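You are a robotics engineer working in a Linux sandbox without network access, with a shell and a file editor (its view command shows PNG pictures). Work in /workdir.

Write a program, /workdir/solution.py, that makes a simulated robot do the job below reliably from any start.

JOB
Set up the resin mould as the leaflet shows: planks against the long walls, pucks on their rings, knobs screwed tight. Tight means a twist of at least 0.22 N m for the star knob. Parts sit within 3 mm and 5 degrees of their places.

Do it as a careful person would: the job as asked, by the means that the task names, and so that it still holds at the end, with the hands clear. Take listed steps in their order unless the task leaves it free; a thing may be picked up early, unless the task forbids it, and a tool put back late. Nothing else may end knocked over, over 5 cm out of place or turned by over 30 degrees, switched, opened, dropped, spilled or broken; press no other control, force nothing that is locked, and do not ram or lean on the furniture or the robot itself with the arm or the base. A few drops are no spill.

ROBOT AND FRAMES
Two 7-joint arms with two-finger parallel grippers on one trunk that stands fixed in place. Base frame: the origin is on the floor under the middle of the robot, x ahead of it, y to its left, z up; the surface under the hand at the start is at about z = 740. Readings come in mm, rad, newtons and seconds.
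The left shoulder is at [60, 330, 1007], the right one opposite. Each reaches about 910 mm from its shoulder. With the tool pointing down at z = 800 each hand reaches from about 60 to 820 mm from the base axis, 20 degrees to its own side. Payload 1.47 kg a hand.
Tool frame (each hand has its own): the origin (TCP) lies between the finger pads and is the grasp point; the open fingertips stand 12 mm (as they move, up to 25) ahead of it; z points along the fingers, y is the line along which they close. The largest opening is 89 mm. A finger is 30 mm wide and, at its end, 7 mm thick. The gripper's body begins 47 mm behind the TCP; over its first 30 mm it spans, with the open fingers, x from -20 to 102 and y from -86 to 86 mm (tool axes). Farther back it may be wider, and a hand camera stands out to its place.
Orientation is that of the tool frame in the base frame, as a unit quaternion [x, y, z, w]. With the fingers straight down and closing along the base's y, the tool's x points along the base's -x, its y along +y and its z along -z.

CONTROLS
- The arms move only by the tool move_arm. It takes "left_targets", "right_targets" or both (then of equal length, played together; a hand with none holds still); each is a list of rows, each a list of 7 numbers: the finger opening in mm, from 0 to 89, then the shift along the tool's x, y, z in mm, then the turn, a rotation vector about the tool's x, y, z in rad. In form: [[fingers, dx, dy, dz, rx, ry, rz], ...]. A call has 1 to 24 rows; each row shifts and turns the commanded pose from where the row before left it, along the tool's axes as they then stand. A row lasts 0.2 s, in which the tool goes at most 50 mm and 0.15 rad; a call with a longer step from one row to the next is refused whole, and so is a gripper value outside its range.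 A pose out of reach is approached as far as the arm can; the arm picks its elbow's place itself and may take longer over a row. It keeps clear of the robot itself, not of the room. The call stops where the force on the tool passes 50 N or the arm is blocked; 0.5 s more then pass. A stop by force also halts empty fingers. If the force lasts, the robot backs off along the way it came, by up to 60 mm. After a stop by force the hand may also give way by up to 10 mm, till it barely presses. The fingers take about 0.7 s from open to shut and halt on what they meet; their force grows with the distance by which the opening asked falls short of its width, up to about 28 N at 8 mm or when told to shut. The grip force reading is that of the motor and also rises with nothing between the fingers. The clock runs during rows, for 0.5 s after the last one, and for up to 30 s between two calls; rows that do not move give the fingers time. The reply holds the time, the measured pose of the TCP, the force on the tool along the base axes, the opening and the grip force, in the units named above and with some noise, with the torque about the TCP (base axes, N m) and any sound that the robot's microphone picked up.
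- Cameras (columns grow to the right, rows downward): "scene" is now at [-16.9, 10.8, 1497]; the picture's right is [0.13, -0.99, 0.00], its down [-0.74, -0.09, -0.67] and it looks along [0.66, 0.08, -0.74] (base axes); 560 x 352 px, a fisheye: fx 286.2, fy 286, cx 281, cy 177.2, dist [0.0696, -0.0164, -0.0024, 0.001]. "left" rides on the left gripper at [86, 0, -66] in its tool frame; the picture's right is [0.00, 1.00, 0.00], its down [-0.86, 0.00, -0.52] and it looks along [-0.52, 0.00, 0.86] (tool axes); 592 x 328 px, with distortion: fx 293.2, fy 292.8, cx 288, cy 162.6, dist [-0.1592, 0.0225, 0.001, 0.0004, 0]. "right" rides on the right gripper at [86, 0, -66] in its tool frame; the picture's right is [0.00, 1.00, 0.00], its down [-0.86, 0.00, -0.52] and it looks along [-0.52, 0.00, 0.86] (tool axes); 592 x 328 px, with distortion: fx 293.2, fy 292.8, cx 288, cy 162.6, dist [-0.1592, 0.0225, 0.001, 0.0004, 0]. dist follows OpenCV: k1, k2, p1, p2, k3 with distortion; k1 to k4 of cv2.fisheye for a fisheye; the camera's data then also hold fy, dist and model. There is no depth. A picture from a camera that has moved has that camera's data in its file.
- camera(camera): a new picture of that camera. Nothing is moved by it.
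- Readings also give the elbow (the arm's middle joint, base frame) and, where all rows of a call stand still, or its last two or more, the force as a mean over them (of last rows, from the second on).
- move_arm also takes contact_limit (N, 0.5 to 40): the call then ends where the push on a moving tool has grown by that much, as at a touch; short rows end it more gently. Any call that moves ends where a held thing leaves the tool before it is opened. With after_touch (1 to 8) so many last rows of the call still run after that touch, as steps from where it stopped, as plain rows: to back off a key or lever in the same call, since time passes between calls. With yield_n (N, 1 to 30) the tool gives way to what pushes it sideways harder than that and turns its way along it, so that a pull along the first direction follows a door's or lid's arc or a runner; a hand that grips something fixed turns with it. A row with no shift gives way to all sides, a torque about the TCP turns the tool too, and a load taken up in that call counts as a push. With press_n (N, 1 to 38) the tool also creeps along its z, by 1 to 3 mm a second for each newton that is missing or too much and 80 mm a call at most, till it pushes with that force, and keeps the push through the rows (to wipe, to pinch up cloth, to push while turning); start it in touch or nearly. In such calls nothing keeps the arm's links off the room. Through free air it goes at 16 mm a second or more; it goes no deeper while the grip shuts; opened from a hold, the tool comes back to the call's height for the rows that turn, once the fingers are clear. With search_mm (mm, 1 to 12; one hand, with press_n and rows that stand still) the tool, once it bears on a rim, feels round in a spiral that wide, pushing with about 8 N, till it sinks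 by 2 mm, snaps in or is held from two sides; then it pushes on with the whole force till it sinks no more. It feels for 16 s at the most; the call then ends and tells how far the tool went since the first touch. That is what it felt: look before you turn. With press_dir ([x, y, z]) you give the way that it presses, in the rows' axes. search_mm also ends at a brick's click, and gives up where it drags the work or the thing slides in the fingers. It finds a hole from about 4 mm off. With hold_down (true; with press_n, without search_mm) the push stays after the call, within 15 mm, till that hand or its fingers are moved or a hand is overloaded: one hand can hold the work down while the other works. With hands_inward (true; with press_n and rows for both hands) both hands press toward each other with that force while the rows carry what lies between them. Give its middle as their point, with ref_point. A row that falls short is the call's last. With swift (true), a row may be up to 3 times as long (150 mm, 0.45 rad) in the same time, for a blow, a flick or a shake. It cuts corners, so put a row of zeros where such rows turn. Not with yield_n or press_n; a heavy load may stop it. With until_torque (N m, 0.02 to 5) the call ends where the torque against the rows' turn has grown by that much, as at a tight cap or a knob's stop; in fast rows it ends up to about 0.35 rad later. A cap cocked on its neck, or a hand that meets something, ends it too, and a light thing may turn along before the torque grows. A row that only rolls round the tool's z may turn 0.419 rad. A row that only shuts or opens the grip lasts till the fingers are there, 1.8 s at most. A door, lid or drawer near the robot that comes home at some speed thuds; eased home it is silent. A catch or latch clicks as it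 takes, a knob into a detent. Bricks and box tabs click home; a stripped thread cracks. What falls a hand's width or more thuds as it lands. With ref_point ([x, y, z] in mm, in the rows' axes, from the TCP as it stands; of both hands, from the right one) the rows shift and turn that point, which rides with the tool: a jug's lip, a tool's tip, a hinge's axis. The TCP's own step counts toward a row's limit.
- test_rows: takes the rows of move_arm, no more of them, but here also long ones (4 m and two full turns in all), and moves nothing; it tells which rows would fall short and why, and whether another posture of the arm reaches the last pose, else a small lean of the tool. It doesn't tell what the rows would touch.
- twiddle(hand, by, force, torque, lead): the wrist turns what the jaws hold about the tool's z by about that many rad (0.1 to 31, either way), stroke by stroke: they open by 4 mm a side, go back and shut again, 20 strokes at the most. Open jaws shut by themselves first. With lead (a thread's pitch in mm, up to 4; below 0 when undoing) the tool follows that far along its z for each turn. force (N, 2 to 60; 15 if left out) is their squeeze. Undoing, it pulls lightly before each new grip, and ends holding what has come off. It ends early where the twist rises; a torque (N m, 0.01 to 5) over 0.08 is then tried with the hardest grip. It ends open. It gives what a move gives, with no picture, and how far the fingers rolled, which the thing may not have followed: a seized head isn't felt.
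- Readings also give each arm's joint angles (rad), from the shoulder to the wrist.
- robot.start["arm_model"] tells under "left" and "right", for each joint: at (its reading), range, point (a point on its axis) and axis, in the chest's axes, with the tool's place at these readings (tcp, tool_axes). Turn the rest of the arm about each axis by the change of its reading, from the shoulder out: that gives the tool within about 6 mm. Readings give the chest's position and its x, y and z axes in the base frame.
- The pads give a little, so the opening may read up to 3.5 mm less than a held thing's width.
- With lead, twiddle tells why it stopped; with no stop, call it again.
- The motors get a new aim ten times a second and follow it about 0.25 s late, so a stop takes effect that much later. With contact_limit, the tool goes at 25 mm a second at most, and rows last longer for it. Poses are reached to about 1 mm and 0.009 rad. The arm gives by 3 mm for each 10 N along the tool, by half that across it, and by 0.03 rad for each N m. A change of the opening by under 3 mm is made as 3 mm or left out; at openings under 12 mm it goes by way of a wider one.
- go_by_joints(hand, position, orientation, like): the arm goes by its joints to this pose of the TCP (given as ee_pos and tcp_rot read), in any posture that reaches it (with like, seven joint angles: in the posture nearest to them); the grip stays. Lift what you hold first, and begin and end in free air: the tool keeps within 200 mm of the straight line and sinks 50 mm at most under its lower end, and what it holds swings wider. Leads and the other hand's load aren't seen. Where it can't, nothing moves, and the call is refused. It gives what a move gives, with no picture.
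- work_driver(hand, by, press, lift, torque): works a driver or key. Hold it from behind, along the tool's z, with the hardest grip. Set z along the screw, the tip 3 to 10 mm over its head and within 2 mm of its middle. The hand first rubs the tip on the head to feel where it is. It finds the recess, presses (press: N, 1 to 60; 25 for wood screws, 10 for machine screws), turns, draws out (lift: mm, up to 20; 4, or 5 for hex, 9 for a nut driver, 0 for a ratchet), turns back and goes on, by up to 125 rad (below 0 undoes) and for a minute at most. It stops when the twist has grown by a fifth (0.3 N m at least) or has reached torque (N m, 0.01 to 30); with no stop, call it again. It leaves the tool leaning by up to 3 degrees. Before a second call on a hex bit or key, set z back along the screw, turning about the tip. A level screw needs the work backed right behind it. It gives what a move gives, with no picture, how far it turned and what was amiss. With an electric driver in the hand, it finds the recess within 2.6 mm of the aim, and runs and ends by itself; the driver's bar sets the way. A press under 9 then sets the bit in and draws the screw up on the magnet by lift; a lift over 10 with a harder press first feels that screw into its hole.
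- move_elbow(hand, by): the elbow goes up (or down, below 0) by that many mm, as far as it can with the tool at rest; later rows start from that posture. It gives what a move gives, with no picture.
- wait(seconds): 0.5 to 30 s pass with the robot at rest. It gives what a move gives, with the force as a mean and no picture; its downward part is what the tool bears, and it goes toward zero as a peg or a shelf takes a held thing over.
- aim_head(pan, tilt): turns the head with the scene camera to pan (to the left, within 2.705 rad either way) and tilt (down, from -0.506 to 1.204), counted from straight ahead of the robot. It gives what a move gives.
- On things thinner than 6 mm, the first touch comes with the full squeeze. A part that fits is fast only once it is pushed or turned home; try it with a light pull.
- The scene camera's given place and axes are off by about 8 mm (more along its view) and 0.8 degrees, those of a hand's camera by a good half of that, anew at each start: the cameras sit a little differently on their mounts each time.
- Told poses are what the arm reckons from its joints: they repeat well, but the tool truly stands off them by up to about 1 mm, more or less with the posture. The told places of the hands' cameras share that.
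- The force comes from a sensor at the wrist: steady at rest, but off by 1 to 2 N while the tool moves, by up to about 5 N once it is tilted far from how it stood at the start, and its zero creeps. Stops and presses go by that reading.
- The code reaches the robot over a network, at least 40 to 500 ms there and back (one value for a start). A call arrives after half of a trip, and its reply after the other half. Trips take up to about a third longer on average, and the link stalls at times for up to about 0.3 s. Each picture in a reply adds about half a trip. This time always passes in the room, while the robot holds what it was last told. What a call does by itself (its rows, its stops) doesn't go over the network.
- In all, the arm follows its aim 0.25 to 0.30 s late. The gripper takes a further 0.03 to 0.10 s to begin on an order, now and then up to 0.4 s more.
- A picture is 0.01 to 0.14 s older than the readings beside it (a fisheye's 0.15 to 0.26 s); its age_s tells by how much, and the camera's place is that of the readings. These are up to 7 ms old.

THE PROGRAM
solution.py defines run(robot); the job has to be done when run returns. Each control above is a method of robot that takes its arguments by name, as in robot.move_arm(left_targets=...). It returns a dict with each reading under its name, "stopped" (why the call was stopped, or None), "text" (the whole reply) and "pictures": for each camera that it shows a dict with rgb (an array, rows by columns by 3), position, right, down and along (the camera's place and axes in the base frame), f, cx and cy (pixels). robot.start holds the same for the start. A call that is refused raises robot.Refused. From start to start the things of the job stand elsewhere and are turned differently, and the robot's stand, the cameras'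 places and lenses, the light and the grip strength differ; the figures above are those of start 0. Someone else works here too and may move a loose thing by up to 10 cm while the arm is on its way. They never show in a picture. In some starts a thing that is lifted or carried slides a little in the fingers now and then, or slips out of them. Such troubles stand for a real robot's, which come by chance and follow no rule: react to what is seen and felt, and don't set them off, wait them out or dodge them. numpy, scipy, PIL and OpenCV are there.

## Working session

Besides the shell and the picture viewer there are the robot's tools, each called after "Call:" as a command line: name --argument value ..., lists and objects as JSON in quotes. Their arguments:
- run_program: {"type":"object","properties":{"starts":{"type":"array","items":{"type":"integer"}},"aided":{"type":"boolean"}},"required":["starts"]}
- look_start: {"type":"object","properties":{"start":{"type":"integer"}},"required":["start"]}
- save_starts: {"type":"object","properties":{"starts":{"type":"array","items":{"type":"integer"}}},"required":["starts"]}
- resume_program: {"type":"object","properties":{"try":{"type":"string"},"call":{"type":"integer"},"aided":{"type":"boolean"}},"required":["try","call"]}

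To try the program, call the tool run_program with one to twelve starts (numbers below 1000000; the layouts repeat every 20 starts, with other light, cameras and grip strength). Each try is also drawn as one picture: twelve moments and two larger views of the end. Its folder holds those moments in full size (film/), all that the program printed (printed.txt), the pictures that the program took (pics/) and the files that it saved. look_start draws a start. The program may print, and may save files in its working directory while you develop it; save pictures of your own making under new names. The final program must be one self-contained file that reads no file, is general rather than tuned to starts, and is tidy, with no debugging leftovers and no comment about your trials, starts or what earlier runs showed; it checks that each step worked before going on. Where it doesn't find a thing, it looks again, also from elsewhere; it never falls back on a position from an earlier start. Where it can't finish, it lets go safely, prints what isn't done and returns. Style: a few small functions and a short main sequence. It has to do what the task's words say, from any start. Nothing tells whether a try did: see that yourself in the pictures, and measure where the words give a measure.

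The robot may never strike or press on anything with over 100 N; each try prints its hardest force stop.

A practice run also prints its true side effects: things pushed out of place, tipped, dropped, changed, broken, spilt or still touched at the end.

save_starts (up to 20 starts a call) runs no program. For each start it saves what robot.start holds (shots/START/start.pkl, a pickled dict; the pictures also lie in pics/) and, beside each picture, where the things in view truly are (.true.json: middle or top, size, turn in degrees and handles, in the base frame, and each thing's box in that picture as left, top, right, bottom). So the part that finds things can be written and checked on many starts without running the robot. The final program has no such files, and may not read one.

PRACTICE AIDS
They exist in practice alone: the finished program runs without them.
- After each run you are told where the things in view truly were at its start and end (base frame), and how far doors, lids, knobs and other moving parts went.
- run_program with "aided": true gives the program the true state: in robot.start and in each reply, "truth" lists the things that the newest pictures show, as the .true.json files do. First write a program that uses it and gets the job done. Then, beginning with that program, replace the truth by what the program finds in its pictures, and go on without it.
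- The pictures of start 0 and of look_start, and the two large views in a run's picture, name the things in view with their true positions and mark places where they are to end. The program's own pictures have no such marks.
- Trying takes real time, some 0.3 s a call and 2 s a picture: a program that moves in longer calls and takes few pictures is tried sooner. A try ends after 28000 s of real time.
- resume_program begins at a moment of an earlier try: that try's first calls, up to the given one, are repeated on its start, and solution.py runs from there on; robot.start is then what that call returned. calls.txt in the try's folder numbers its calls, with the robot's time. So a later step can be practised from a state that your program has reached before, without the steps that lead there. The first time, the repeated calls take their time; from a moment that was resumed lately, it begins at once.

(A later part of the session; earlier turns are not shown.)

Call:
run_program --starts '[2,3,4,6,15]' --aided true

```text
start 2: the program ran to its end; ended at 94 s after 57 calls; force stops 0; side effects: none; picture: runs/008_start2/film.png
truly, at the start (base frame, mm): long mould wall middle [692.0, 262.0, 761.0], turned -6.0 degrees; short mould wall middle [717.0, -283.0, 761.0], turned 7.0 degrees; clamp bar middle [715.0, -161.0, 747.0], turned 1.0 degrees; long mould wall middle [712.0, 331.0, 761.0], turned -4.0 degrees; short mould wall middle [690.0, -411.0, 761.0], turned -38.0 degrees; clamp bar middle [652.0, -236.0, 747.0], turned 0.0 degrees; pale oak plank middle [736.0, 408.0, 750.0], turned -6.0 degrees; dark oak plank middle [770.0, 534.0, 750.0], turned -10.0 degrees; bow tie middle [497.0, -296.0, 748.0], turned -90.0 degrees;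 pressure puck middle [504.0, 233.0, 748.0], turned -112.0 degrees; pressure puck middle [521.0, 172.0, 748.0], turned -92.0 degrees; pressure puck middle [508.0, 119.0, 748.0], turned -92.0 degrees; pressure puck middle [493.0, 66.0, 748.0], turned 159.0 degrees; star knob middle [517.0, -1.0, 750.0], turned -95.0 degrees; star knob middle [466.0, -85.0, 750.0], turned -76.0 degrees; star knob middle [514.0, -153.0, 750.0], turned -39.0 degrees
truly, at the end (base frame, mm): long mould wall middle [692.0, 262.0, 761.0], turned -6.0 degrees; short mould wall middle [717.0, -283.0, 761.0], turned 7.0 degrees; clamp bar middle [715.0, -161.0, 747.0], turned 1.0 degrees; long mould wall middle [712.0, 331.0, 761.0], turned -4.0 degrees; short mould wall middle [690.0, -411.0, 761.0], turned -38.0 degrees; clamp bar middle [652.0, -236.0, 747.0], turned 0.0 degrees; pale oak plank middle [736.0, 408.0, 750.0], turned -6.0 degrees; dark oak plank middle [770.0, 534.0, 750.0], turned -10.0 degrees; bow tie middle [497.0, -296.0, 748.0], turned -90.0 degrees; pressure puck middle [504.0, 233.0, 748.0], turned -112.0 degrees; pressure puck middle [521.0, 172.0, 748.0], turned -92.0 degrees; pressure puck middle [508.0, 119.0, 748.0], turned -92.0 degrees; pressure puck middle [493.0, 66.0, 748.0], turned 159.0 degrees; star knob middle [517.0, -1.0, 750.0], turned -95.0 degrees; star knob middle [466.0, -85.0, 750.0], turned -76.0 degrees; star knob middle [514.0, -153.0, 750.0], turned -39.0 degrees
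.49 -0.47 -0.09  2.4  -0.04  1.22  0.05] 115.1220157411069
dict_keys([])
left [ 647.56   47.29  923.62 -157.45    0.      0.  ] 44.27680885744235 [-0.46 -0.59  2.38 -0.18 -0.04  0.22] [ 0.13  0.74  0.52  1.18 -0.35  1.3  -2.13]
left [680.08  35.23 923.62 -67.45   0.     0.  ] 10.983579781630965 [ 0.52 -0.03  0.38 -0.13  0.    0.  ] [ 0.34  0.9   0.23  0.85 -0.18  1.41 -0.67]
left [707.74 100.09 923.62  22.55   0.     0.  ] 10.246852986466479 [-0.34  0.31 -0.22  0.29 -0.14  0.09] [ 0.36  0.89 -0.03  0.85  0.02  1.4   0.73]
left [676.79 115.94 923.62 112.55   0.     0.  ] 43.45931915402093 [ 0.31 -0.04  0.08  0.13 -0.1   0.06] [ 0.52  0.71 -0.3   1.18  0.2   1.28  2.2 ]
left [734.46 256.99 926.62  -6.     0.     0.  ] 18.059391400595587 [-0.86  0.11 -0.02  0.04  0.11 -0.01] [ 0.09  0.83  0.03  0.95 -0.02  1.37  0.02]
left [738.65 397.   915.62  -6.     0.     0.  ] 17.45157762593442 [ 0.95 -0.3  -0.32 -0.19 -0.02 -0.34] [-0.11  0.86  0.01  0.93 -0.    1.36 -0.21]
left [724.96 499.55 915.62 -10.     0.     0.  ] 13.281185420206498 [ 0.74 -0.85  1.08 -0.21 -0.09  0.24] [-0.25  0.88  0.01  0.89 -0.01  1.37 -0.42]
left [524.29 281.7  913.62  68.     0.     0.  ] 84.80303206984257 [-0.09  0.4   0.98  0.24 -0.09 -0.06] [ 0.17  0.05 -0.07  2.14  0.    0.95  1.29]
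right [ 657.8     0.41  922.77 -103.04    0.      0.  ] 14.53281248255098 [ 0.3  -0.81 -2.47 -0.45 -0.09 -0.07] [ 0.3   0.9   0.43  0.89 -0.34  1.41  2.44]
right [652.54   0.9  922.77 -13.04   0.     0.  ] 18.73941953803069 [-0.54  0.9  -0.57  0.52 -0.14 -0.22] [ 0.19  0.93  0.67  0.93 -0.53  1.44  0.94]
right [618.5   56.46 922.77  76.96   0.     0.  ] 18.2498015226588 [ 0.4  -0.46  0.53  0.37  0.09  0.07] [ 0.21  0.99  0.89  0.91 -0.71  1.49 -0.48]
right [619.86  62.23 922.77 166.96   0.     0.  ] 13.991023547014152 [ 0.24  0.67 -0.27 -0.18 -0.35 -0.07] [ 0.21  1.08  1.05  0.83 -0.86  1.56 -2.01]
right [ 740.27 -279.09  925.77    7.      0.      0.  ] 14.63533374249812 [ 0.73 -0.51 -0.47  0.22 -0.35  0.09] [-0.23  0.94  0.67  0.89 -0.53  1.44  0.15]
right [ 550.54 -296.38  912.77    0.      0.      0.  ] 86.69903605916025 [ 0.26  0.58  0.43 -0.34 -0.   -0.11] [-0.8   0.21  0.92  2.04 -0.2   0.98  0.22]
right [ 729.64 -169.76  911.77    1.      0.      0.  ] 11.985249627887242 [-0.54 -0.44  0.03  0.15  0.34  0.  ] [-0.05  0.99  0.67  0.83 -0.55  1.46  0.41]
right [522.04  52.3  914.77  85.     0.     0.  ] 96.89734930570069 [ 1.46 -0.7  -0.27 -0.19 -0.09 -0.24] [-0.07  0.76  1.07  1.51 -0.68  1.28 -0.39]

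start 3: the program ran to its end; ended at 118 s after 58 calls; force stops 0; side effects: none; picture: runs/008_start3/film.png
truly, at the start (base frame, mm): long mould wall middle [642.0, 212.0, 761.0], turned -6.0 degrees; short mould wall middle [592.0, -344.0, 761.0], turned 0.0 degrees; clamp bar middle [604.0, -208.0, 747.0], turned 0.0 degrees; long mould wall middle [674.0, 301.0, 761.0], turned 2.0 degrees; short mould wall middle [635.0, -380.0, 761.0], turned -6.0 degrees; clamp bar middle [672.0, -259.0, 747.0], turned 3.0 degrees; pale oak plank middle [773.0, 355.0, 750.0], turned 1.0 degrees; dark oak plank middle [697.0, 453.0, 750.0], turned -177.0 degrees; bow tie middle [643.0, -450.0, 748.0], turned 12.0 degrees; pressure puck middle [470.0, 177.0, 748.0], turned -92.0 degrees; pressure puck middle [470.0, 130.0, 748.0], turned -93.0 degrees; pressure puck middle [406.0, 91.0, 748.0], turned -33.0 degrees; pressure puck middle [433.0, 34.0, 748.0], turned -159.0 degrees; star knob middle [448.0, -27.0, 750.0], turned 117.0 degrees; star knob middle [464.0, -94.0, 750.0], turned -73.0 degrees; star knob middle [433.0, -209.0, 750.0], turned -32.0 degrees
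truly, at the end (base frame, mm): long mould wall middle [642.0, 212.0, 761.0], turned -6.0 degrees; short mould wall middle [592.0, -344.0, 761.0], turned 0.0 degrees; clamp bar middle [604.0, -208.0, 747.0], turned 0.0 degrees; long mould wall middle [674.0, 301.0, 761.0], turned 2.0 degrees; short mould wall middle [635.0, -380.0, 761.0], turned -6.0 degrees; clamp bar middle [672.0, -259.0, 747.0], turned 3.0 degrees; pale oak plank middle [773.0, 355.0, 750.0], turned 1.0 degrees; dark oak plank middle [697.0, 453.0, 750.0], turned -177.0 degrees; bow tie middle [643.0, -450.0, 748.0], turned 12.0 degrees; pressure puck middle [470.0, 177.0, 748.0], turned -92.0 degrees; pressure puck middle [470.0, 130.0, 748.0], turned -93.0 degrees; pressure puck middle [406.0, 91.0, 748.0], turned -33.0 degrees; pressure puck middle [433.0, 34.0, 748.0], turned -159.0 degrees; star knob middle [448.0, -27.0, 750.0], turned 117.0 degrees; star knob middle [464.0, -94.0, 750.0], turned -73.0 degrees; star knob middle [433.0, -209.0, 750.0], turned -32.0 degrees
 -0.47 -0.13  2.39 -0.06  1.22  0.07] 115.93151213959734
dict_keys([])
left [ 583.15    0.71  923.85 -163.56    0.      0.  ] 61.229126486457915 [-2.25 -0.11 -0.35  0.   -0.08 -0.24] [ 0.81  0.56 -0.34  1.42  0.19  1.19 -2.4 ]
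left [642.53 -29.35 923.85 -73.56   0.     0.  ] 12.681476939020627 [ 0.77 -0.05  0.75 -0.34 -0.16 -0.02] [ 0.79  0.93 -0.52  0.86  0.41  1.44 -0.89]
left [677.31  37.57 923.85  16.44   0.     0.  ] 14.005204210812963 [ 0.39 -0.17  0.45  0.36  0.02 -0.11] [ 0.77  0.97 -0.74  0.87  0.59  1.47  0.52]
left [618.46  68.6  923.85 106.44   0.     0.  ] 60.976672004854095 [ 0.04  0.6  -0.25  0.14  0.12 -0.23] [ 1.16  0.84 -1.11  1.4   0.75  1.36  1.89]
left [695.91 207.37 926.85  -6.     0.     0.  ] 47.302298121778676 [-1.01 -0.57  0.25 -0.07  0.24  0.22] [ 0.64  0.79 -0.75  1.2   0.51  1.35 -0.17]
left [747.12 354.16 915.85   1.     0.     0.  ] 11.686718634947056 [ 0.38  1.04 -1.05  0.03 -0.11 -0.34] [ 0.27  0.99 -0.73  0.85  0.6   1.46 -0.24]
left [731.3  453.25 915.85   3.     0.     0.  ] 16.559980927221318 [ 0.5  -0.65  0.05 -0.02 -0.22 -0.23] [ 0.15  0.96 -0.72  0.91  0.58  1.44 -0.35]
left [470.86 231.1  913.85  88.     0.     0.  ] 82.5520389544902 [-0.26 -0.4   1.25  0.22  0.    0.16] [ 1.9   0.54 -1.79  2.27  0.6   1.09  1.31]
right [ 622.28  -34.73  922.65 -103.89    0.      0.  ] 60.53109545279051 [-0.48  0.33  0.75  0.24 -0.07  0.09] [ 0.16  0.66  0.48  1.31 -0.31  1.24  2.46]
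right [660.02  -9.6  922.65 -13.89   0.     0.  ] 17.08701788908536 [-0.52 -0.6  -0.65 -0.01  0.    0.  ] [ 0.17  0.93  0.69  0.93 -0.54  1.44  0.95]
right [622.4   51.89 922.65  76.11   0.     0.  ] 17.49287636349402 [-0.4   0.41 -0.15  0.4  -0.14  0.18] [ 0.2   1.    0.89  0.9  -0.71  1.49 -0.47]
right [583.02  29.47 922.65 166.11   0.     0.  ] 60.75634255607963 [ 0.38  1.63 -0.15 -0.01  0.21 -0.14] [-0.07  0.94  1.16  1.27 -0.84  1.44 -1.88]
right [ 645.21 -343.69  925.65    0.      0.      0.  ] 104.10336499290548 [-0.71 -0.71 -0.45 -0.11  0.11 -0.  ] [-0.65  0.55  0.79  1.59 -0.41  1.18  0.23]
right [ 654.37 -501.99  912.65  -78.      0.      0.  ] 78.97640275100798 [ 0.03  0.09  0.95 -0.23  0.    0.  ] [-0.62  0.6   0.47  1.43 -0.28  1.18  1.24]
right [ 657.21 -207.69  911.65    0.      0.      0.  ] 88.04245733744528 [ 0.19 -0.51 -0.65 -0.23 -0.12 -0.34] [-0.36  0.66  0.78  1.48 -0.48  1.21  0.48]
right [472.44 -74.27 914.65 -63.     0.     0.  ] 86.70168921092088 [-0.64 -1.23  0.35 -0.03 -0.1   0.06] [-0.24  0.15  0.83  2.07 -0.14  0.97  1.76]

start 4: the program ran to its end; ended at 111 s after 58 calls; force stops 0; side effects: none; picture: runs/008_start4/film.png
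truly, at the start (base frame, mm): long mould wall middle [592.0, 162.0, 761.0], turned -6.0 degrees; short mould wall middle [551.0, -379.0, 761.0], turned 5.0 degrees; clamp bar middle [550.0, -254.0, 747.0], turned -4.0 degrees; long mould wall middle [637.0, 201.0, 761.0], turned 1.0 degrees; short mould wall middle [501.0, -529.0, 761.0], turned -16.0 degrees; clamp bar middle [559.0, -326.0, 747.0], turned 1.0 degrees; pale oak plank middle [541.0, 276.0, 750.0], turned -4.0 degrees; dark oak plank middle [610.0, 410.0, 750.0], turned -16.0 degrees; bow tie middle [408.0, -444.0, 748.0], turned -141.0 degrees; pressure puck middle [412.0, 137.0, 748.0], turned -76.0 degrees; pressure puck middle [411.0, 81.0, 748.0], turned -79.0 degrees; pressure puck middle [392.0, 7.0, 748.0], turned 161.0 degrees; pressure puck middle [388.0, -45.0, 748.0], turned 14.0 degrees; star knob middle [389.0, -106.0, 750.0], turned -93.0 degrees; star knob middle [359.0, -177.0, 750.0], turned -79.0 degrees; star knob middle [381.0, -276.0, 750.0], turned -58.0 degrees
truly, at the end (base frame, mm): long mould wall middle [592.0, 162.0, 761.0], turned -6.0 degrees; short mould wall middle [551.0, -379.0, 761.0], turned 5.0 degrees; clamp bar middle [550.0, -254.0, 747.0], turned -4.0 degrees; long mould wall middle [637.0, 201.0, 761.0], turned 1.0 degrees; short mould wall middle [501.0, -529.0, 761.0], turned -16.0 degrees; clamp bar middle [559.0, -326.0, 747.0], turned 1.0 degrees; pale oak plank middle [541.0, 276.0, 750.0], turned -4.0 degrees; dark oak plank middle [610.0, 410.0, 750.0], turned -16.0 degrees; bow tie middle [408.0, -444.0, 748.0], turned -141.0 degrees; pressure puck middle [412.0, 137.0, 748.0], turned -76.0 degrees; pressure puck middle [411.0, 81.0,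 748.0], turned -79.0 degrees; pressure puck middle [392.0, 7.0, 748.0], turned 161.0 degrees; pressure puck middle [388.0, -45.0, 748.0], turned 14.0 degrees; star knob middle [389.0, -106.0, 750.0], turned -93.0 degrees; star knob middle [359.0, -177.0, 750.0], turned -79.0 degrees; star knob middle [381.0, -276.0, 750.0], turned -58.0 degrees
928498434
[-0.51 -0.47 -0.07  2.4  -0.04  1.22  0.05] 115.34541867455124
dict_keys([])
left [ 539.16  -43.5   923.45 -169.35    0.      0.  ] 61.13045660362633 [ 0.64  0.   -2.75 -0.32  0.16 -0.45] [ 0.95  0.54 -0.37  1.48  0.2   1.17 -2.42]
left [601.25 -84.59 923.45 -79.35   0.     0.  ] 15.396629352882883 [ 0.15 -0.21  1.05 -0.1  -0.23 -0.1 ] [ 0.93  0.92 -0.6   0.9   0.47  1.43 -0.92]
left [642.34 -22.5  923.45  10.65   0.     0.  ] 16.414080073690343 [-0.74  0.7  -1.25  0.49 -0.09 -0.24] [ 0.92  0.96 -0.82  0.93  0.65  1.46  0.49]
left [580.25  18.59 923.45 100.65   0.     0.  ] 60.93298809791531 [ 0.45  0.11  1.05  0.06  0.1  -0.23] [ 1.31  0.84 -1.17  1.45  0.78  1.36  1.86]
left [644.44 157.28 926.45  -6.     0.     0.  ] 83.99105612112123 [ 0.16 -0.38  1.25 -0.07  0.36  0.21] [ 0.9   0.68 -0.86  1.44  0.52  1.27 -0.12]
left [593.57 273.12 915.45  -4.     0.     0.  ] 92.96911497154761 [-0.77 -0.22 -0.85 -0.24 -0.01 -0.23] [ 0.98  0.45 -1.01  1.84  0.43  1.09 -0.27]
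left [660.83 396.25 915.45 -16.     0.     0.  ] 91.88833414571798 [0.17 0.15 0.35 0.02 0.24 0.08] [ 0.53  0.68 -0.87  1.49  0.53  1.23 -0.7 ]
left [425.5   86.11 913.45 -76.     0.     0.  ] 83.10643590870205 [ 0.4  -0.91 -0.15  0.13  0.25 -0.05] [ 1.29 -0.04 -0.69  2.24 -0.04  0.94 -0.71]
right [ 576.41  -84.48  922.6  -105.77    0.      0.  ] 61.602816714734274 [-0.31 -1.02 -0.5   0.08 -0.11 -0.23] [-0.07  0.45  0.62  1.67 -0.28  1.12  2.47]
right [642.23 -47.34 922.6  -15.77   0.     0.  ] 48.81962629137013 [0.37 0.74 0.6  0.03 0.02 0.11] [-0.02  0.8   0.78  1.2  -0.55  1.34  0.99]
right [605.09  18.48 922.6   74.23   0.     0.  ] 49.06585535440081 [-0.99  0.72  0.2  -0.17 -0.09 -0.07] [-0.01  0.91  1.03  1.2  -0.75  1.41 -0.36]
right [539.27 -18.66 922.6  164.23   0.     0.  ] 61.55196064934216 [-0.07 -0.14  0.5   0.37  0.1  -0.13] [-0.39  0.92  1.41  1.62 -0.92  1.41 -1.75]
right [ 604.22 -374.15  925.6     5.      0.      0.  ] 97.34697846321774 [ 1.38  0.35 -0.5  -0.07  0.22  0.12] [-0.97  0.53  1.07  1.76 -0.5   1.16  0.17]
right [ 441.78 -485.41  912.6   -51.      0.      0.  ] 81.89485177264899 [ 0.12  0.11  0.6  -0.08 -0.26 -0.  ] [-1.5  -0.27  1.07  2.33  0.29  0.95  0.28]
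right [ 603.32 -257.54  911.6    -4.      0.      0.  ] 93.55246807799352 [ 0.28 -0.26  0.8  -0.36  0.12  0.22] [-0.78  0.57  1.1   1.78 -0.56  1.15  0.58]
right [391.6  -52.62 914.6   87.     0.     0.  ] 83.18853744865024 [-0.6  -1.38 -0.7   0.41  0.24 -0.09] [-0.89  0.59  1.74  2.23 -0.66  1.12 -0.32]

start 6: the program ran to its end; ended at 98 s after 58 calls; force stops 0; side effects: none; picture: runs/008_start6/film.png
truly, at the start (base frame, mm): long mould wall middle [523.0, 71.0, 761.0], turned -1.0 degrees; short mould wall middle [479.0, -512.0, 761.0], turned -1.0 degrees; clamp bar middle [464.0, -346.0, 747.0], turned 1.0 degrees; long mould wall middle [485.0, 139.0, 761.0], turned 2.0 degrees; short mould wall middle [408.0, -607.0, 761.0], turned -63.0 degrees; clamp bar middle [470.0, -409.0, 747.0], turned -4.0 degrees; pale oak plank middle [464.0, 195.0, 750.0], turned 2.0 degrees; dark oak plank middle [514.0, 309.0, 750.0], turned -13.0 degrees; bow tie middle [526.0, -621.0, 748.0], turned 110.0 degrees; pressure puck middle [296.0, 57.0, 748.0], turned -94.0 degrees; pressure puck middle [307.0, -35.0, 748.0], turned -91.0 degrees; pressure puck middle [317.0, -124.0, 748.0], turned -126.0 degrees; pressure puck middle [321.0, -237.0, 748.0], turned -84.0 degrees; star knob middle [261.0, -251.0, 750.0], turned -11.0 degrees; star knob middle [289.0, -326.0, 750.0], turned -151.0 degrees; star knob middle [275.0, -390.0, 750.0], turned -18.0 degrees
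truly, at the end (base frame, mm): long mould wall middle [523.0, 71.0, 761.0], turned -1.0 degrees; short mould wall middle [479.0, -512.0, 761.0], turned -1.0 degrees; clamp bar middle [464.0, -346.0, 747.0], turned 1.0 degrees; long mould wall middle [485.0, 139.0, 761.0], turned 2.0 degrees; short mould wall middle [408.0, -607.0, 761.0], turned -63.0 degrees; clamp bar middle [470.0, -409.0, 747.0], turned -4.0 degrees; pale oak plank middle [464.0, 195.0, 750.0], turned 2.0 degrees; dark oak plank middle [514.0, 309.0, 750.0], turned -13.0 degrees; bow tie middle [526.0, -621.0, 748.0], turned 110.0 degrees; pressure puck middle [296.0, 57.0, 748.0], turned -94.0 degrees; pressure puck middle [307.0, -35.0, 748.0], turned -91.0 degrees; pressure puck middle [317.0, -124.0, 748.0], turned -126.0 degrees; pressure puck middle [321.0, -237.0, 748.0], turned -84.0 degrees; star knob middle [261.0, -251.0, 750.0], turned -11.0 degrees; star knob middle [289.0, -326.0, 750.0], turned -151.0 degrees; star knob middle [275.0, -390.0, 750.0], turned -18.0 degrees
 1.28  0.3 ] 116.73983469820152
dict_keys([])
left [ 446.87 -122.59  923.41  179.14    0.      0.  ] 61.18958745272039 [ 0.53 -0.01 -0.91  0.06 -0.12 -0.46] [ 0.56  0.49  0.38  1.54 -0.2   1.15 -2.17]
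left [ 498.84 -177.38  923.41  -90.86    0.      0.  ] 26.214243452052642 [-0.54 -1.12  1.19 -0.03 -0.24  0.24] [ 0.8   0.78  0.11  1.04 -0.08  1.32 -0.69]
left [ 553.63 -125.41  923.41   -0.86    0.      0.  ] 25.433250373069995 [-0.03  0.01 -0.61 -0.05  0.11 -0.  ] [ 0.83  0.79 -0.15  1.02  0.11  1.33  0.68]
left [501.66 -70.62 923.41  89.14   0.     0.  ] 61.34411675668116 [-0.26 -0.18 -0.61  0.21  0.    0.  ] [ 1.11  0.5  -0.47  1.55  0.24  1.15  2.15]
left [576.38  69.46 926.41  -1.     0.     0.  ] 102.9131179458021 [-0.08 -0.16  0.79 -0.26 -0.11  0.12] [ 0.69  0.41 -0.27  1.64  0.12  1.11  0.37]
left [517.38 196.26 915.41   2.     0.     0.  ] 86.13000906936878 [ 0.12 -0.36 -0.01  0.06 -0.12  0.11] [ 0.62  0.08 -0.35  2.1   0.03  0.96  0.3 ]
left [565.89 296.4  915.41 -13.     0.     0.  ] 89.12470905948231 [-0.09  0.4  -0.31  0.03  0.46 -0.05] [ 0.45  0.2  -0.41  1.97  0.09  1.   -0.23]
left [300.33 110.22 913.41  86.     0.     0.  ] 67.1912528527339 [-0.63  0.78 -0.41  0.03  0.08 -0.08] [ 0.66 -0.44  0.07  2.62  0.04  0.95  2.21]
right [ 482.01 -174.2   922.67 -109.91    0.      0.  ] 63.61835757158957 [-0.01 -0.2  -0.57 -0.14 -0.17  0.44] [ 0.19 -0.02  0.16  2.2  -0.01  0.96  2.28]
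right [ 550.45 -142.24  922.67  -19.91    0.      0.  ] 93.52190656711124 [ 0.75 -0.56  0.73  0.21  0.13  0.09] [ 0.14  0.23  0.24  1.89 -0.06  1.03  0.75]
right [518.49 -73.8  922.67  70.09   0.     0.  ] 93.53196429532136 [-0.29  0.1  -0.47  0.21  0.13 -0.19] [ 0.1   0.24  0.44  1.89 -0.13  1.03 -0.63]
right [ 450.05 -105.76  922.67  160.09    0.      0.  ] 63.63806738798462 [-0.05  0.66 -0.87 -0.01 -0.25 -0.07] [-0.02 -0.01  0.54  2.19  0.01  0.96 -2.28]
right [ 532.41 -512.99  925.67   -1.      0.      0.  ] 92.22387101476471 [-0.31 -0.81  1.03 -0.03  0.    0.11] [-0.45  0.16  0.08  1.97 -0.01  1.02 -0.35]
right [ 576.21 -602.79  912.67   20.      0.      0.  ] 100.01214319859187 [ 0.09 -0.21 -0.47  0.04  0.07  0.25] [-0.54  0.43  0.07  1.63 -0.03  1.09 -0.81]
right [ 517.41 -345.13  911.67    1.      0.      0.  ] 83.50232557900316 [-0.81 -0.07 -0.47 -0.2  -0.34 -0.35] [-0.24  0.02  0.21  2.19 -0.01  0.93 -0.04]
right [ 313.42 -261.25  914.67  -11.      0.      0.  ] 42.46605914269662 [-0.42 -1.25  0.43  0.09  0.14  0.22] [-0.09 -0.74  0.34  2.79  0.26  1.08  0.23]

start 15: the program ran to its end; ended at 96 s after 58 calls; force stops 0; side effects: none; picture: runs/008_start15/film.png
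truly, at the start (base frame, mm): long mould wall middle [692.0, 212.0, 761.0], turned -6.0 degrees; short mould wall middle [676.0, -317.0, 761.0], turned 4.0 degrees; clamp bar middle [623.0, -193.0, 747.0], turned -1.0 degrees; long mould wall middle [691.0, 269.0, 761.0], turned -3.0 degrees; short mould wall middle [637.0, -480.0, 761.0], turned -108.0 degrees; clamp bar middle [709.0, -264.0, 747.0], turned -6.0 degrees; pale oak plank middle [655.0, 336.0, 750.0], turned 5.0 degrees; dark oak plank middle [637.0, 487.0, 750.0], turned -34.0 degrees; bow tie middle [521.0, -371.0, 748.0], turned -2.0 degrees; pressure puck middle [506.0, 214.0, 748.0], turned -13.0 degrees; pressure puck middle [490.0, 133.0, 748.0], turned -95.0 degrees; pressure puck middle [494.0, 54.0, 748.0], turned 23.0 degrees; pressure puck middle [487.0, -6.0, 748.0], turned -113.0 degrees; star knob middle [513.0, -82.0, 750.0], turned -113.0 degrees; star knob middle [448.0, -68.0, 750.0], turned 134.0 degrees; star knob middle [457.0, -190.0, 750.0], turned -57.0 degrees
truly, at the end (base frame, mm): long mould wall middle [692.0, 212.0, 761.0], turned -6.0 degrees; short mould wall middle [676.0, -317.0, 761.0], turned 4.0 degrees; clamp bar middle [623.0, -193.0, 747.0], turned -1.0 degrees; long mould wall middle [691.0, 269.0, 761.0], turned -3.0 degrees; short mould wall middle [637.0, -480.0, 761.0], turned -108.0 degrees; clamp bar middle [709.0, -264.0, 747.0], turned -6.0 degrees; pale oak plank middle [655.0, 336.0, 750.0], turned 5.0 degrees; dark oak plank middle [637.0, 487.0, 750.0], turned -34.0 degrees; bow tie middle [521.0, -371.0, 748.0], turned -2.0 degrees; pressure puck middle [506.0, 214.0, 748.0], turned -13.0 degrees; pressure puck middle [490.0, 133.0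, 748.0], turned -95.0 degrees; pressure puck middle [494.0, 54.0, 748.0], turned 23.0 degrees; pressure puck middle [487.0, -6.0, 748.0], turned -113.0 degrees; star knob middle [513.0, -82.0, 750.0], turned -113.0 degrees; star knob middle [448.0, -68.0, 750.0], turned 134.0 degrees; star knob middle [457.0, -190.0, 750.0], turned -57.0 degrees
0.44 -0.47 -0.14  2.39 -0.06  1.22  0.07] 115.6946944104312
dict_keys([])
left [ 633.92   -0.66  923.71 -161.62    0.      0.  ] 34.05341469319899 [-0.02  0.46 -1.31 -0.19  0.04 -0.23] [ 0.51  0.74  0.03  1.11 -0.02  1.3  -2.29]
left [649.69  -3.79 923.71 -71.62   0.     0.  ] 19.35363841023525 [ 0.31 -0.21  0.39  0.01 -0.13 -0.19] [ 0.62  0.84 -0.2   0.95  0.15  1.37 -0.8 ]
left [688.78  54.7  923.71  18.38   0.     0.  ] 10.846448675685338 [-0.18  0.3  -0.81  0.15  0.24 -0.08] [ 0.62  0.93 -0.46  0.85  0.37  1.43  0.6 ]
left [666.59  67.33 923.71 108.38   0.     0.  ] 35.32779393903411 [-0.09 -0.53 -0.01  0.43  0.09 -0.07] [ 0.82  0.85 -0.74  1.1   0.55  1.38  2.06]
left [735.29 209.07 926.71  -6.     0.     0.  ] 10.407460542688455 [ 0.51 -0.27 -0.01 -0.19 -0.1   0.23] [ 0.36  0.92 -0.41  0.84  0.33  1.43 -0.05]
left [708.05 341.53 915.71   5.     0.     0.  ] 49.8413830044791 [ 0.05 -0.23 -0.21 -0.3   0.01 -0.23] [ 0.31  0.73 -0.51  1.23  0.35  1.27 -0.12]
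left [681.71 457.91 915.71 -34.     0.     0.  ] 62.78664184709214 [-0.11  0.89  0.09 -0.08  0.03  0.11] [ 0.08  0.65 -0.41  1.33  0.26  1.22 -0.94]
left [558.17 202.87 913.71 -13.     0.     0.  ] 89.44873997058659 [ 0.53 -0.77  0.89  0.14 -0.1   0.13] [ 0.63  0.22 -0.4   1.95  0.1   0.99 -0.04]
right [ 669.92  -33.89  923.07 -105.94    0.      0.  ] 19.12970513438154 [-0.92 -0.81 -3.07  0.09 -0.16  0.02] [ 0.28  0.84  0.34  0.97 -0.26  1.36  2.41]
right [672.35 -28.26 923.07 -15.94   0.     0.  ] 14.636692932213805 [ 0.25  0.26 -0.37 -0.05 -0.03 -0.23] [ 0.19  0.93  0.58  0.88 -0.46  1.44  0.92]
right [639.16  30.88 923.07  74.06   0.     0.  ] 14.898638733822509 [-0.16  1.32 -0.17  0.09 -0.21  0.27] [ 0.21  0.99  0.81  0.87 -0.64  1.48 -0.5 ]
right [633.36  31.33 923.07 164.06   0.     0.  ] 19.420345443429483 [-0.26 -0.53 -0.77  0.2  -0.13 -0.1 ] [ 0.12  1.02  1.    0.93 -0.8   1.51 -2.  ]
right [ 728.73 -313.11  926.07    4.      0.      0.  ] 27.04959299568327 [ 0.27  0.71  2.13  0.24 -0.22 -0.12] [-0.31  0.85  0.63  1.03 -0.47  1.39  0.16]
right [ 522.64 -318.15  913.07   88.      0.      0.  ] 84.32247943518612 [-0.04 -0.55 -0.27 -0.11 -0.01 -0.32] [-1.22  0.11  1.27  2.16 -0.13  0.94 -1.41]
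right [ 675.87 -193.72  912.07   -1.      0.      0.  ] 67.58317380923847 [ 0.43 -0.48 -1.27 -0.26  0.46  0.11] [-0.24  0.71  0.67  1.33 -0.44  1.25  0.48]
right [533.47 -33.25 915.07  67.     0.     0.  ] 96.20236516131345 [-0.47 -0.55 -0.47  0.16  0.32 -0.48] [-0.26  0.55  1.01  1.73 -0.52  1.15 -0.27]
```

```bash
cd /workdir; ls runs; head -22 runs/*_start2/printed.txt | cut -c1-200
```

```text
002_start1
003_start0
004_start0
005_start0
006_start0
007_start0
008_start15
008_start2
008_start3
008_start4
008_start6
[-0.67 -0.47  0.06  2.39  0.03  1.22 -0.01] 115.55880361077061
[-0.49 -0.47 -0.09  2.4  -0.04  1.22  0.05] 115.1220157411069
dict_keys([])
left [ 647.56   47.29  923.62 -157.45    0.      0.  ] 44.27680885744235 [-0.46 -0.59  2.38 -0.18 -0.04  0.22] [ 0.13  0.74  0.52  1.18 -0.35  1.3  -2.13]
left [680.08  35.23 923.62 -67.45   0.     0.  ] 10.983579781630965 [ 0.52 -0.03  0.38 -0.13  0.    0.  ] [ 0.34  0.9   0.23  0.85 -0.18  1.41 -0.67]
left [707.74 100.09 923.62  22.55   0.     0.  ] 10.246852986466479 [-0.34  0.31 -0.22  0.29 -0.14  0.09] [ 0.36  0.89 -0.03  0.85  0.02  1.4   0.73]
left [676.79 115.94 923.62 112.55   0.     0.  ] 43.45931915402093 [ 0.31 -0.04  0.08  0.13 -0.1   0.06] [ 0.52  0.71 -0.3   1.18  0.2   1.28  2.2 ]
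left [734.46 256.99 926.62  -6.     0.     0.  ] 18.059391400595587 [-0.86  0.11 -0.02  0.04  0.11 -0.01] [ 0.09  0.83  0.03  0.95 -0.02  1.37  0.02]
left [738.65 397.   915.62  -6.     0.     0.  ] 17.45157762593442 [ 0.95 -0.3  -0.32 -0.19 -0.02 -0.34] [-0.11  0.86  0.01  0.93 -0.    1.36 -0.21]
left [724.96 499.55 915.62 -10.     0.     0.  ] 13.281185420206498 [ 0.74 -0.85  1.08 -0.21 -0.09  0.24] [-0.25  0.88  0.01  0.89 -0.01  1.37 -0.42]
left [524.29 281.7  913.62  68.     0.     0.  ] 84.80303206984257 [-0.09  0.4   0.98  0.24 -0.09 -0.06] [ 0.17  0.05 -0.07  2.14  0.    0.95  1.29]
right [ 657.8     0.41  922.77 -103.04    0.      0.  ] 14.53281248255098 [ 0.3  -0.81 -2.47 -0.45 -0.09 -0.07] [ 0.3   0.9   0.43  0.89 -0.34  1.41  2.44]
right [652.54   0.9  922.77 -13.04   0.     0.  ] 18.73941953803069 [-0.54  0.9  -0.57  0.52 -0.14 -0.22] [ 0.19  0.93  0.67  0.93 -0.53  1.44  0.94]
right [618.5   56.46 922.77  76.96   0.     0.  ] 18.2498015226588 [ 0.4  -0.46  0.53  0.37  0.09  0.07] [ 0.21  0.99  0.89  0.91 -0.71  1.49 -0.48]
right [619.86  62.23 922.77 166.96   0.     0.  ] 13.991023547014152 [ 0.24  0.67 -0.27 -0.18 -0.35 -0.07] [ 0.21  1.08  1.05  0.83 -0.86  1.56 -2.01]
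right [ 740.27 -279.09  925.77    7.      0.      0.  ] 14.63533374249812 [ 0.73 -0.51 -0.47  0.22 -0.35  0.09] [-0.23  0.94  0.67  0.89 -0.53  1.44  0.15]
right [ 550.54 -296.38  912.77    0.      0.      0.  ] 86.69903605916025 [ 0.26  0.58  0.43 -0.34 -0.   -0.11] [-0.8   0.21  0.92  2.04 -0.2   0.98  0.22]
right [ 729.64 -169.76  911.77    1.      0.      0.  ] 11.985249627887242 [-0.54 -0.44  0.03  0.15  0.34  0.  ] [-0.05  0.99  0.67  0.83 -0.55  1.46  0.41]
right [522.04  52.3  914.77  85.     0.     0.  ] 96.89734930570069 [ 1.46 -0.7  -0.27 -0.19 -0.09 -0.24] [-0.07  0.76  1.07  1.51 -0.68  1.28 -0.39]
```

```bash
cd /workdir; ls; ls dev runs; cat dev/p1_geometry.py
```

```text
dev
pics
runs
shots
solution.py
start0
tmp
dev:
base0.py
m1.py
m2.py
m3.py
m4.py
meas.py
p1_geometry.py
p3_hand.py
x_pic.pkl
x_tcp.pkl

runs:
002_start1
003_start0
004_start0
005_start0
006_start0
007_start0
008_start15
008_start2
008_start3
008_start4
008_start6
"""Sets up the resin mould: walls, planks, bow tie, pucks, clamp bars and star knobs, in the leaflet's order.

Lengths are in mm and angles in degrees. A pose is a 4x4 matrix. A part's frame lies in the middle of its
underside, x along its length. The hand's frame is the tool's, turned so that z points up to the wrist.
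"""
from dataclasses import dataclass, field
from itertools import product

import cv2
import numpy as np
from numpy.linalg import inv, norm
from scipy.spatial.transform import Rotation

TABLE = 740.0


class Trouble(Exception):
    """An attempt at a step failed."""


# ---------------------------------------------------------------- poses and boxes

def frame(x=0.0, y=0.0, z=0.0, yaw=0.0, pitch=0.0, roll=0.0):
    pose = np.eye(4)
    pose[:3, :3] = Rotation.from_euler("ZYX", [yaw, pitch, roll], degrees=True).as_matrix()
    pose[:3, 3] = x, y, z
    return pose


def numbers(pose):
    """The arguments of frame() that give this pose."""
    return np.r_[pose[:3, 3], Rotation.from_matrix(pose[:3, :3]).as_euler("ZYX", degrees=True)]


def apply(pose, points):
    return np.asarray(points, float) @ pose[:3, :3].T + pose[:3, 3]


def wrap(angle):
    return (angle + 180.0) % 360.0 - 180.0


def unit(vectors):
    return vectors / (norm(vectors, axis=-1, keepdims=True) + 1e-12)


def box(x0, x1, y0, y1, z0, z1):
    """A box, as the matrix that maps the cube from -1 to 1 onto it."""
    middle = frame((x0 + x1) / 2, (y0 + y1) / 2, (z0 + z1) / 2)
    return middle @ np.diag([abs(x1 - x0) / 2, abs(y1 - y0) / 2, abs(z1 - z0) / 2, 1])


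def gap(some, others):
    """The least distance between two sets of boxes, below 0 where they overlap."""
    a, b = np.broadcast_arrays(np.array(some)[:, None], np.array(others)[None])
    sides = np.concatenate([a[..., :3, :3], b[..., :3, :3]], -1).swapaxes(-1, -2)
    crossed = np.cross(sides[..., :3, None, :], sides[..., None, 3:, :]).reshape(*a.shape[:2], 9, 3)
    axes = unit(np.concatenate([sides, crossed + 1e-6], -2))
    apart = np.abs(axes @ (a - b)[..., :3, 3:]).sum(-1) - np.abs(axes @ sides.swapaxes(-1, -2)).sum(-1)
    return apart.max(-1).min()


def hidden(points, eye, boxes):
    """Which of the points a box hides from the eye."""
    result = np.zeros(len(points), bool)
    for to_cube in map(inv, boxes):
        start = apply(to_cube, eye)
        step = apply(to_cube, points) - start + 1e-9
        low, high = (-1 - start) / step, (1 - start) / step
        enter, leave = np.minimum(low, high).max(1), np.maximum(low, high).min(1)
        result |= (enter < leave) & (enter < 0.995) & (leave > 0)
    return result


def tip_reach(opening):
    """How far the fingertips stand ahead of the grasp point."""
    return np.sqrt(55.0 ** 2 - (opening / 2 - 9) ** 2) - 30


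def hand_boxes(opening):
    """Pads, finger backs, knuckles and links, then the gripper's body and its camera."""
    pad, tip = opening / 2, -tip_reach(opening)
    finger = [(15, 0, 7, 0, 38), (12, 7, 13.5, 10, 38), (15, 0, 18, 38, 55), (9, 18, 52, 54, 95)]
    boxes = [box(-x, x, side * (pad + y0), side * (pad + y1), tip + z0, tip + z1)
             for x, y0, y1, z0, z1 in finger for side in (1, -1)]
    return np.array(boxes + [box(-22, 32, -56, 56, 47, 80), box(-56, 40, -56, 56, 78, 250),
                             box(70, 104, -18, 18, 58, 110)])


# ---------------------------------------------------------------- the parts

def rectangle(length, width):
    return np.array([(1, -1), (1, 1), (-1, 1), (-1, -1)]) * (length / 2, width / 2)


def circle(radius, x=0.0, y=0.0, lobes=0.0):
    angle = np.linspace(0, 2 * np.pi, 48, endpoint=False)
    return (radius + lobes * np.cos(6 * angle))[:, None] * np.c_[np.cos(angle), np.sin(angle)] + (x, y)


def plank_outline(right, left):
    """The straight edge, and the live edge with its widths at even steps to the right and left of the pocket."""
    stations = np.linspace(119.3, 10.5, len(right))
    return np.vstack([[(119.3, -26)], np.c_[stations, right], [(14.7, 7.3), (-14.7, 7.3)],
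                      np.c_[-stations[::-1], left], [(-119.3, -26)]])


@dataclass(eq=False)
class Kind:
    name: str
    outline: np.ndarray         # of the top face, anticlockwise
    height: float
    colour: tuple               # ranges of redness, blueness and brightness against the table's green
    turns: tuple = (0, 180)     # the turns that leave it unchanged
    foot: float = 0.0           # the height at which its sides visibly end, None if they don't show
    holes: list = field(default_factory=list)
    rings: list = field(default_factory=list)

    @property
    def half(self):
        return self.outline.max(0)


RED = (0.62, 3.0), (-0.4, 0.4), (-3.0, 0.4)
SLOT = np.array([(132.5, 6), (132.5, 2), (119.5, 2), (119.5, 6)])
RINGS = [circle(15, x, -6) for x in (68, -68)]
BASE = Kind("base", rectangle(240, 320), 18, ((0.1, 0.36), (0.0, 0.25), (0.35, 3.0)))
LONG_WALL = Kind("long wall", np.vstack([[(144, -6), (144, 6)], SLOT, SLOT[::-1] * (-1, 1), [(-144, 6), (-144, -6)]]),
                 42, RED, turns=(0,))
SHORT_WALL = Kind("short wall", rectangle(147, 12), 42, RED)
PALE_PLANK = Kind("pale plank", plank_outline([15, 14.3, 13.6, 15.6, 18.6, 21, 25.8, 26.2, 25.6, 26],
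                                              [25.4, 24.6, 20.7, 19.2, 19.1, 18.3, 18.5, 19.3, 18.7, 19]),
                  20, ((0.22, 0.62), (-0.3, 0.07), (0.22, 3.0)), turns=(0,), foot=None, rings=RINGS)
DARK_PLANK = Kind("dark plank", plank_outline([18.6, 19.8, 19.1, 19, 19.1, 18.6, 19.8, 21.7, 24.1, 26],
                                              [25.5, 26.4, 26, 24.5, 21.5, 17.2, 15, 13.7, 13.3, 15]),
                  20, ((0.33, 0.85), (-0.3, 0.2), (-1.6, 0.22)), turns=(0,), rings=RINGS)
BOW_TIE = Kind("bow tie", np.array([(36, -14), (36, 14), (0, 6), (-36, 14), (-36, -14), (0, -6)]), 16,
               ((0.55, 1.25), (-0.3, 0.2), (-1.6, 0.3)))
PUCK = Kind("puck", circle(14), 17, ((-1.5, 0.1), (0.4, 3.0), (-1.5, 1.0)), turns=range(0, 360, 15))
BAR = Kind("clamp bar", rectangle(244, 28), 14, ((0.11, 0.36), (0.06, 0.32), (0.05, 3.0)), foot=None,
           holes=[circle(4.8, x) for x in (105, -105)])
KNOB = Kind("star knob", circle(16.3, lobes=1.3), 21, ((0.04, 0.4), (0.0, 0.35), (-3.0, -0.3)),
            turns=range(0, 360, 60), foot=8.0, holes=[circle(4.4)])
KINDS = LONG_WALL, SHORT_WALL, PALE_PLANK, DARK_PLANK, BAR, BOW_TIE, PUCK, KNOB
STUDS = [(x, y) for x in (105, -105) for y in (68, -68)]
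STUD_TOP = 81.0


@dataclass(eq=False)
class Part:
    kind: Kind
    pose: np.ndarray

    def boxes(self):
        x, y = self.kind.half
        boxes = [box(-x, x, -y, y, 0, self.kind.height)]
        if self.kind is BASE:
            boxes += [box(x - 4, x + 4, y - 4, y + 4, 0, STUD_TOP) for x, y in STUDS]
        return list(self.pose @ np.array(boxes))


def boxes_of(parts):
    return [b for part in parts for b in part.boxes()]
```

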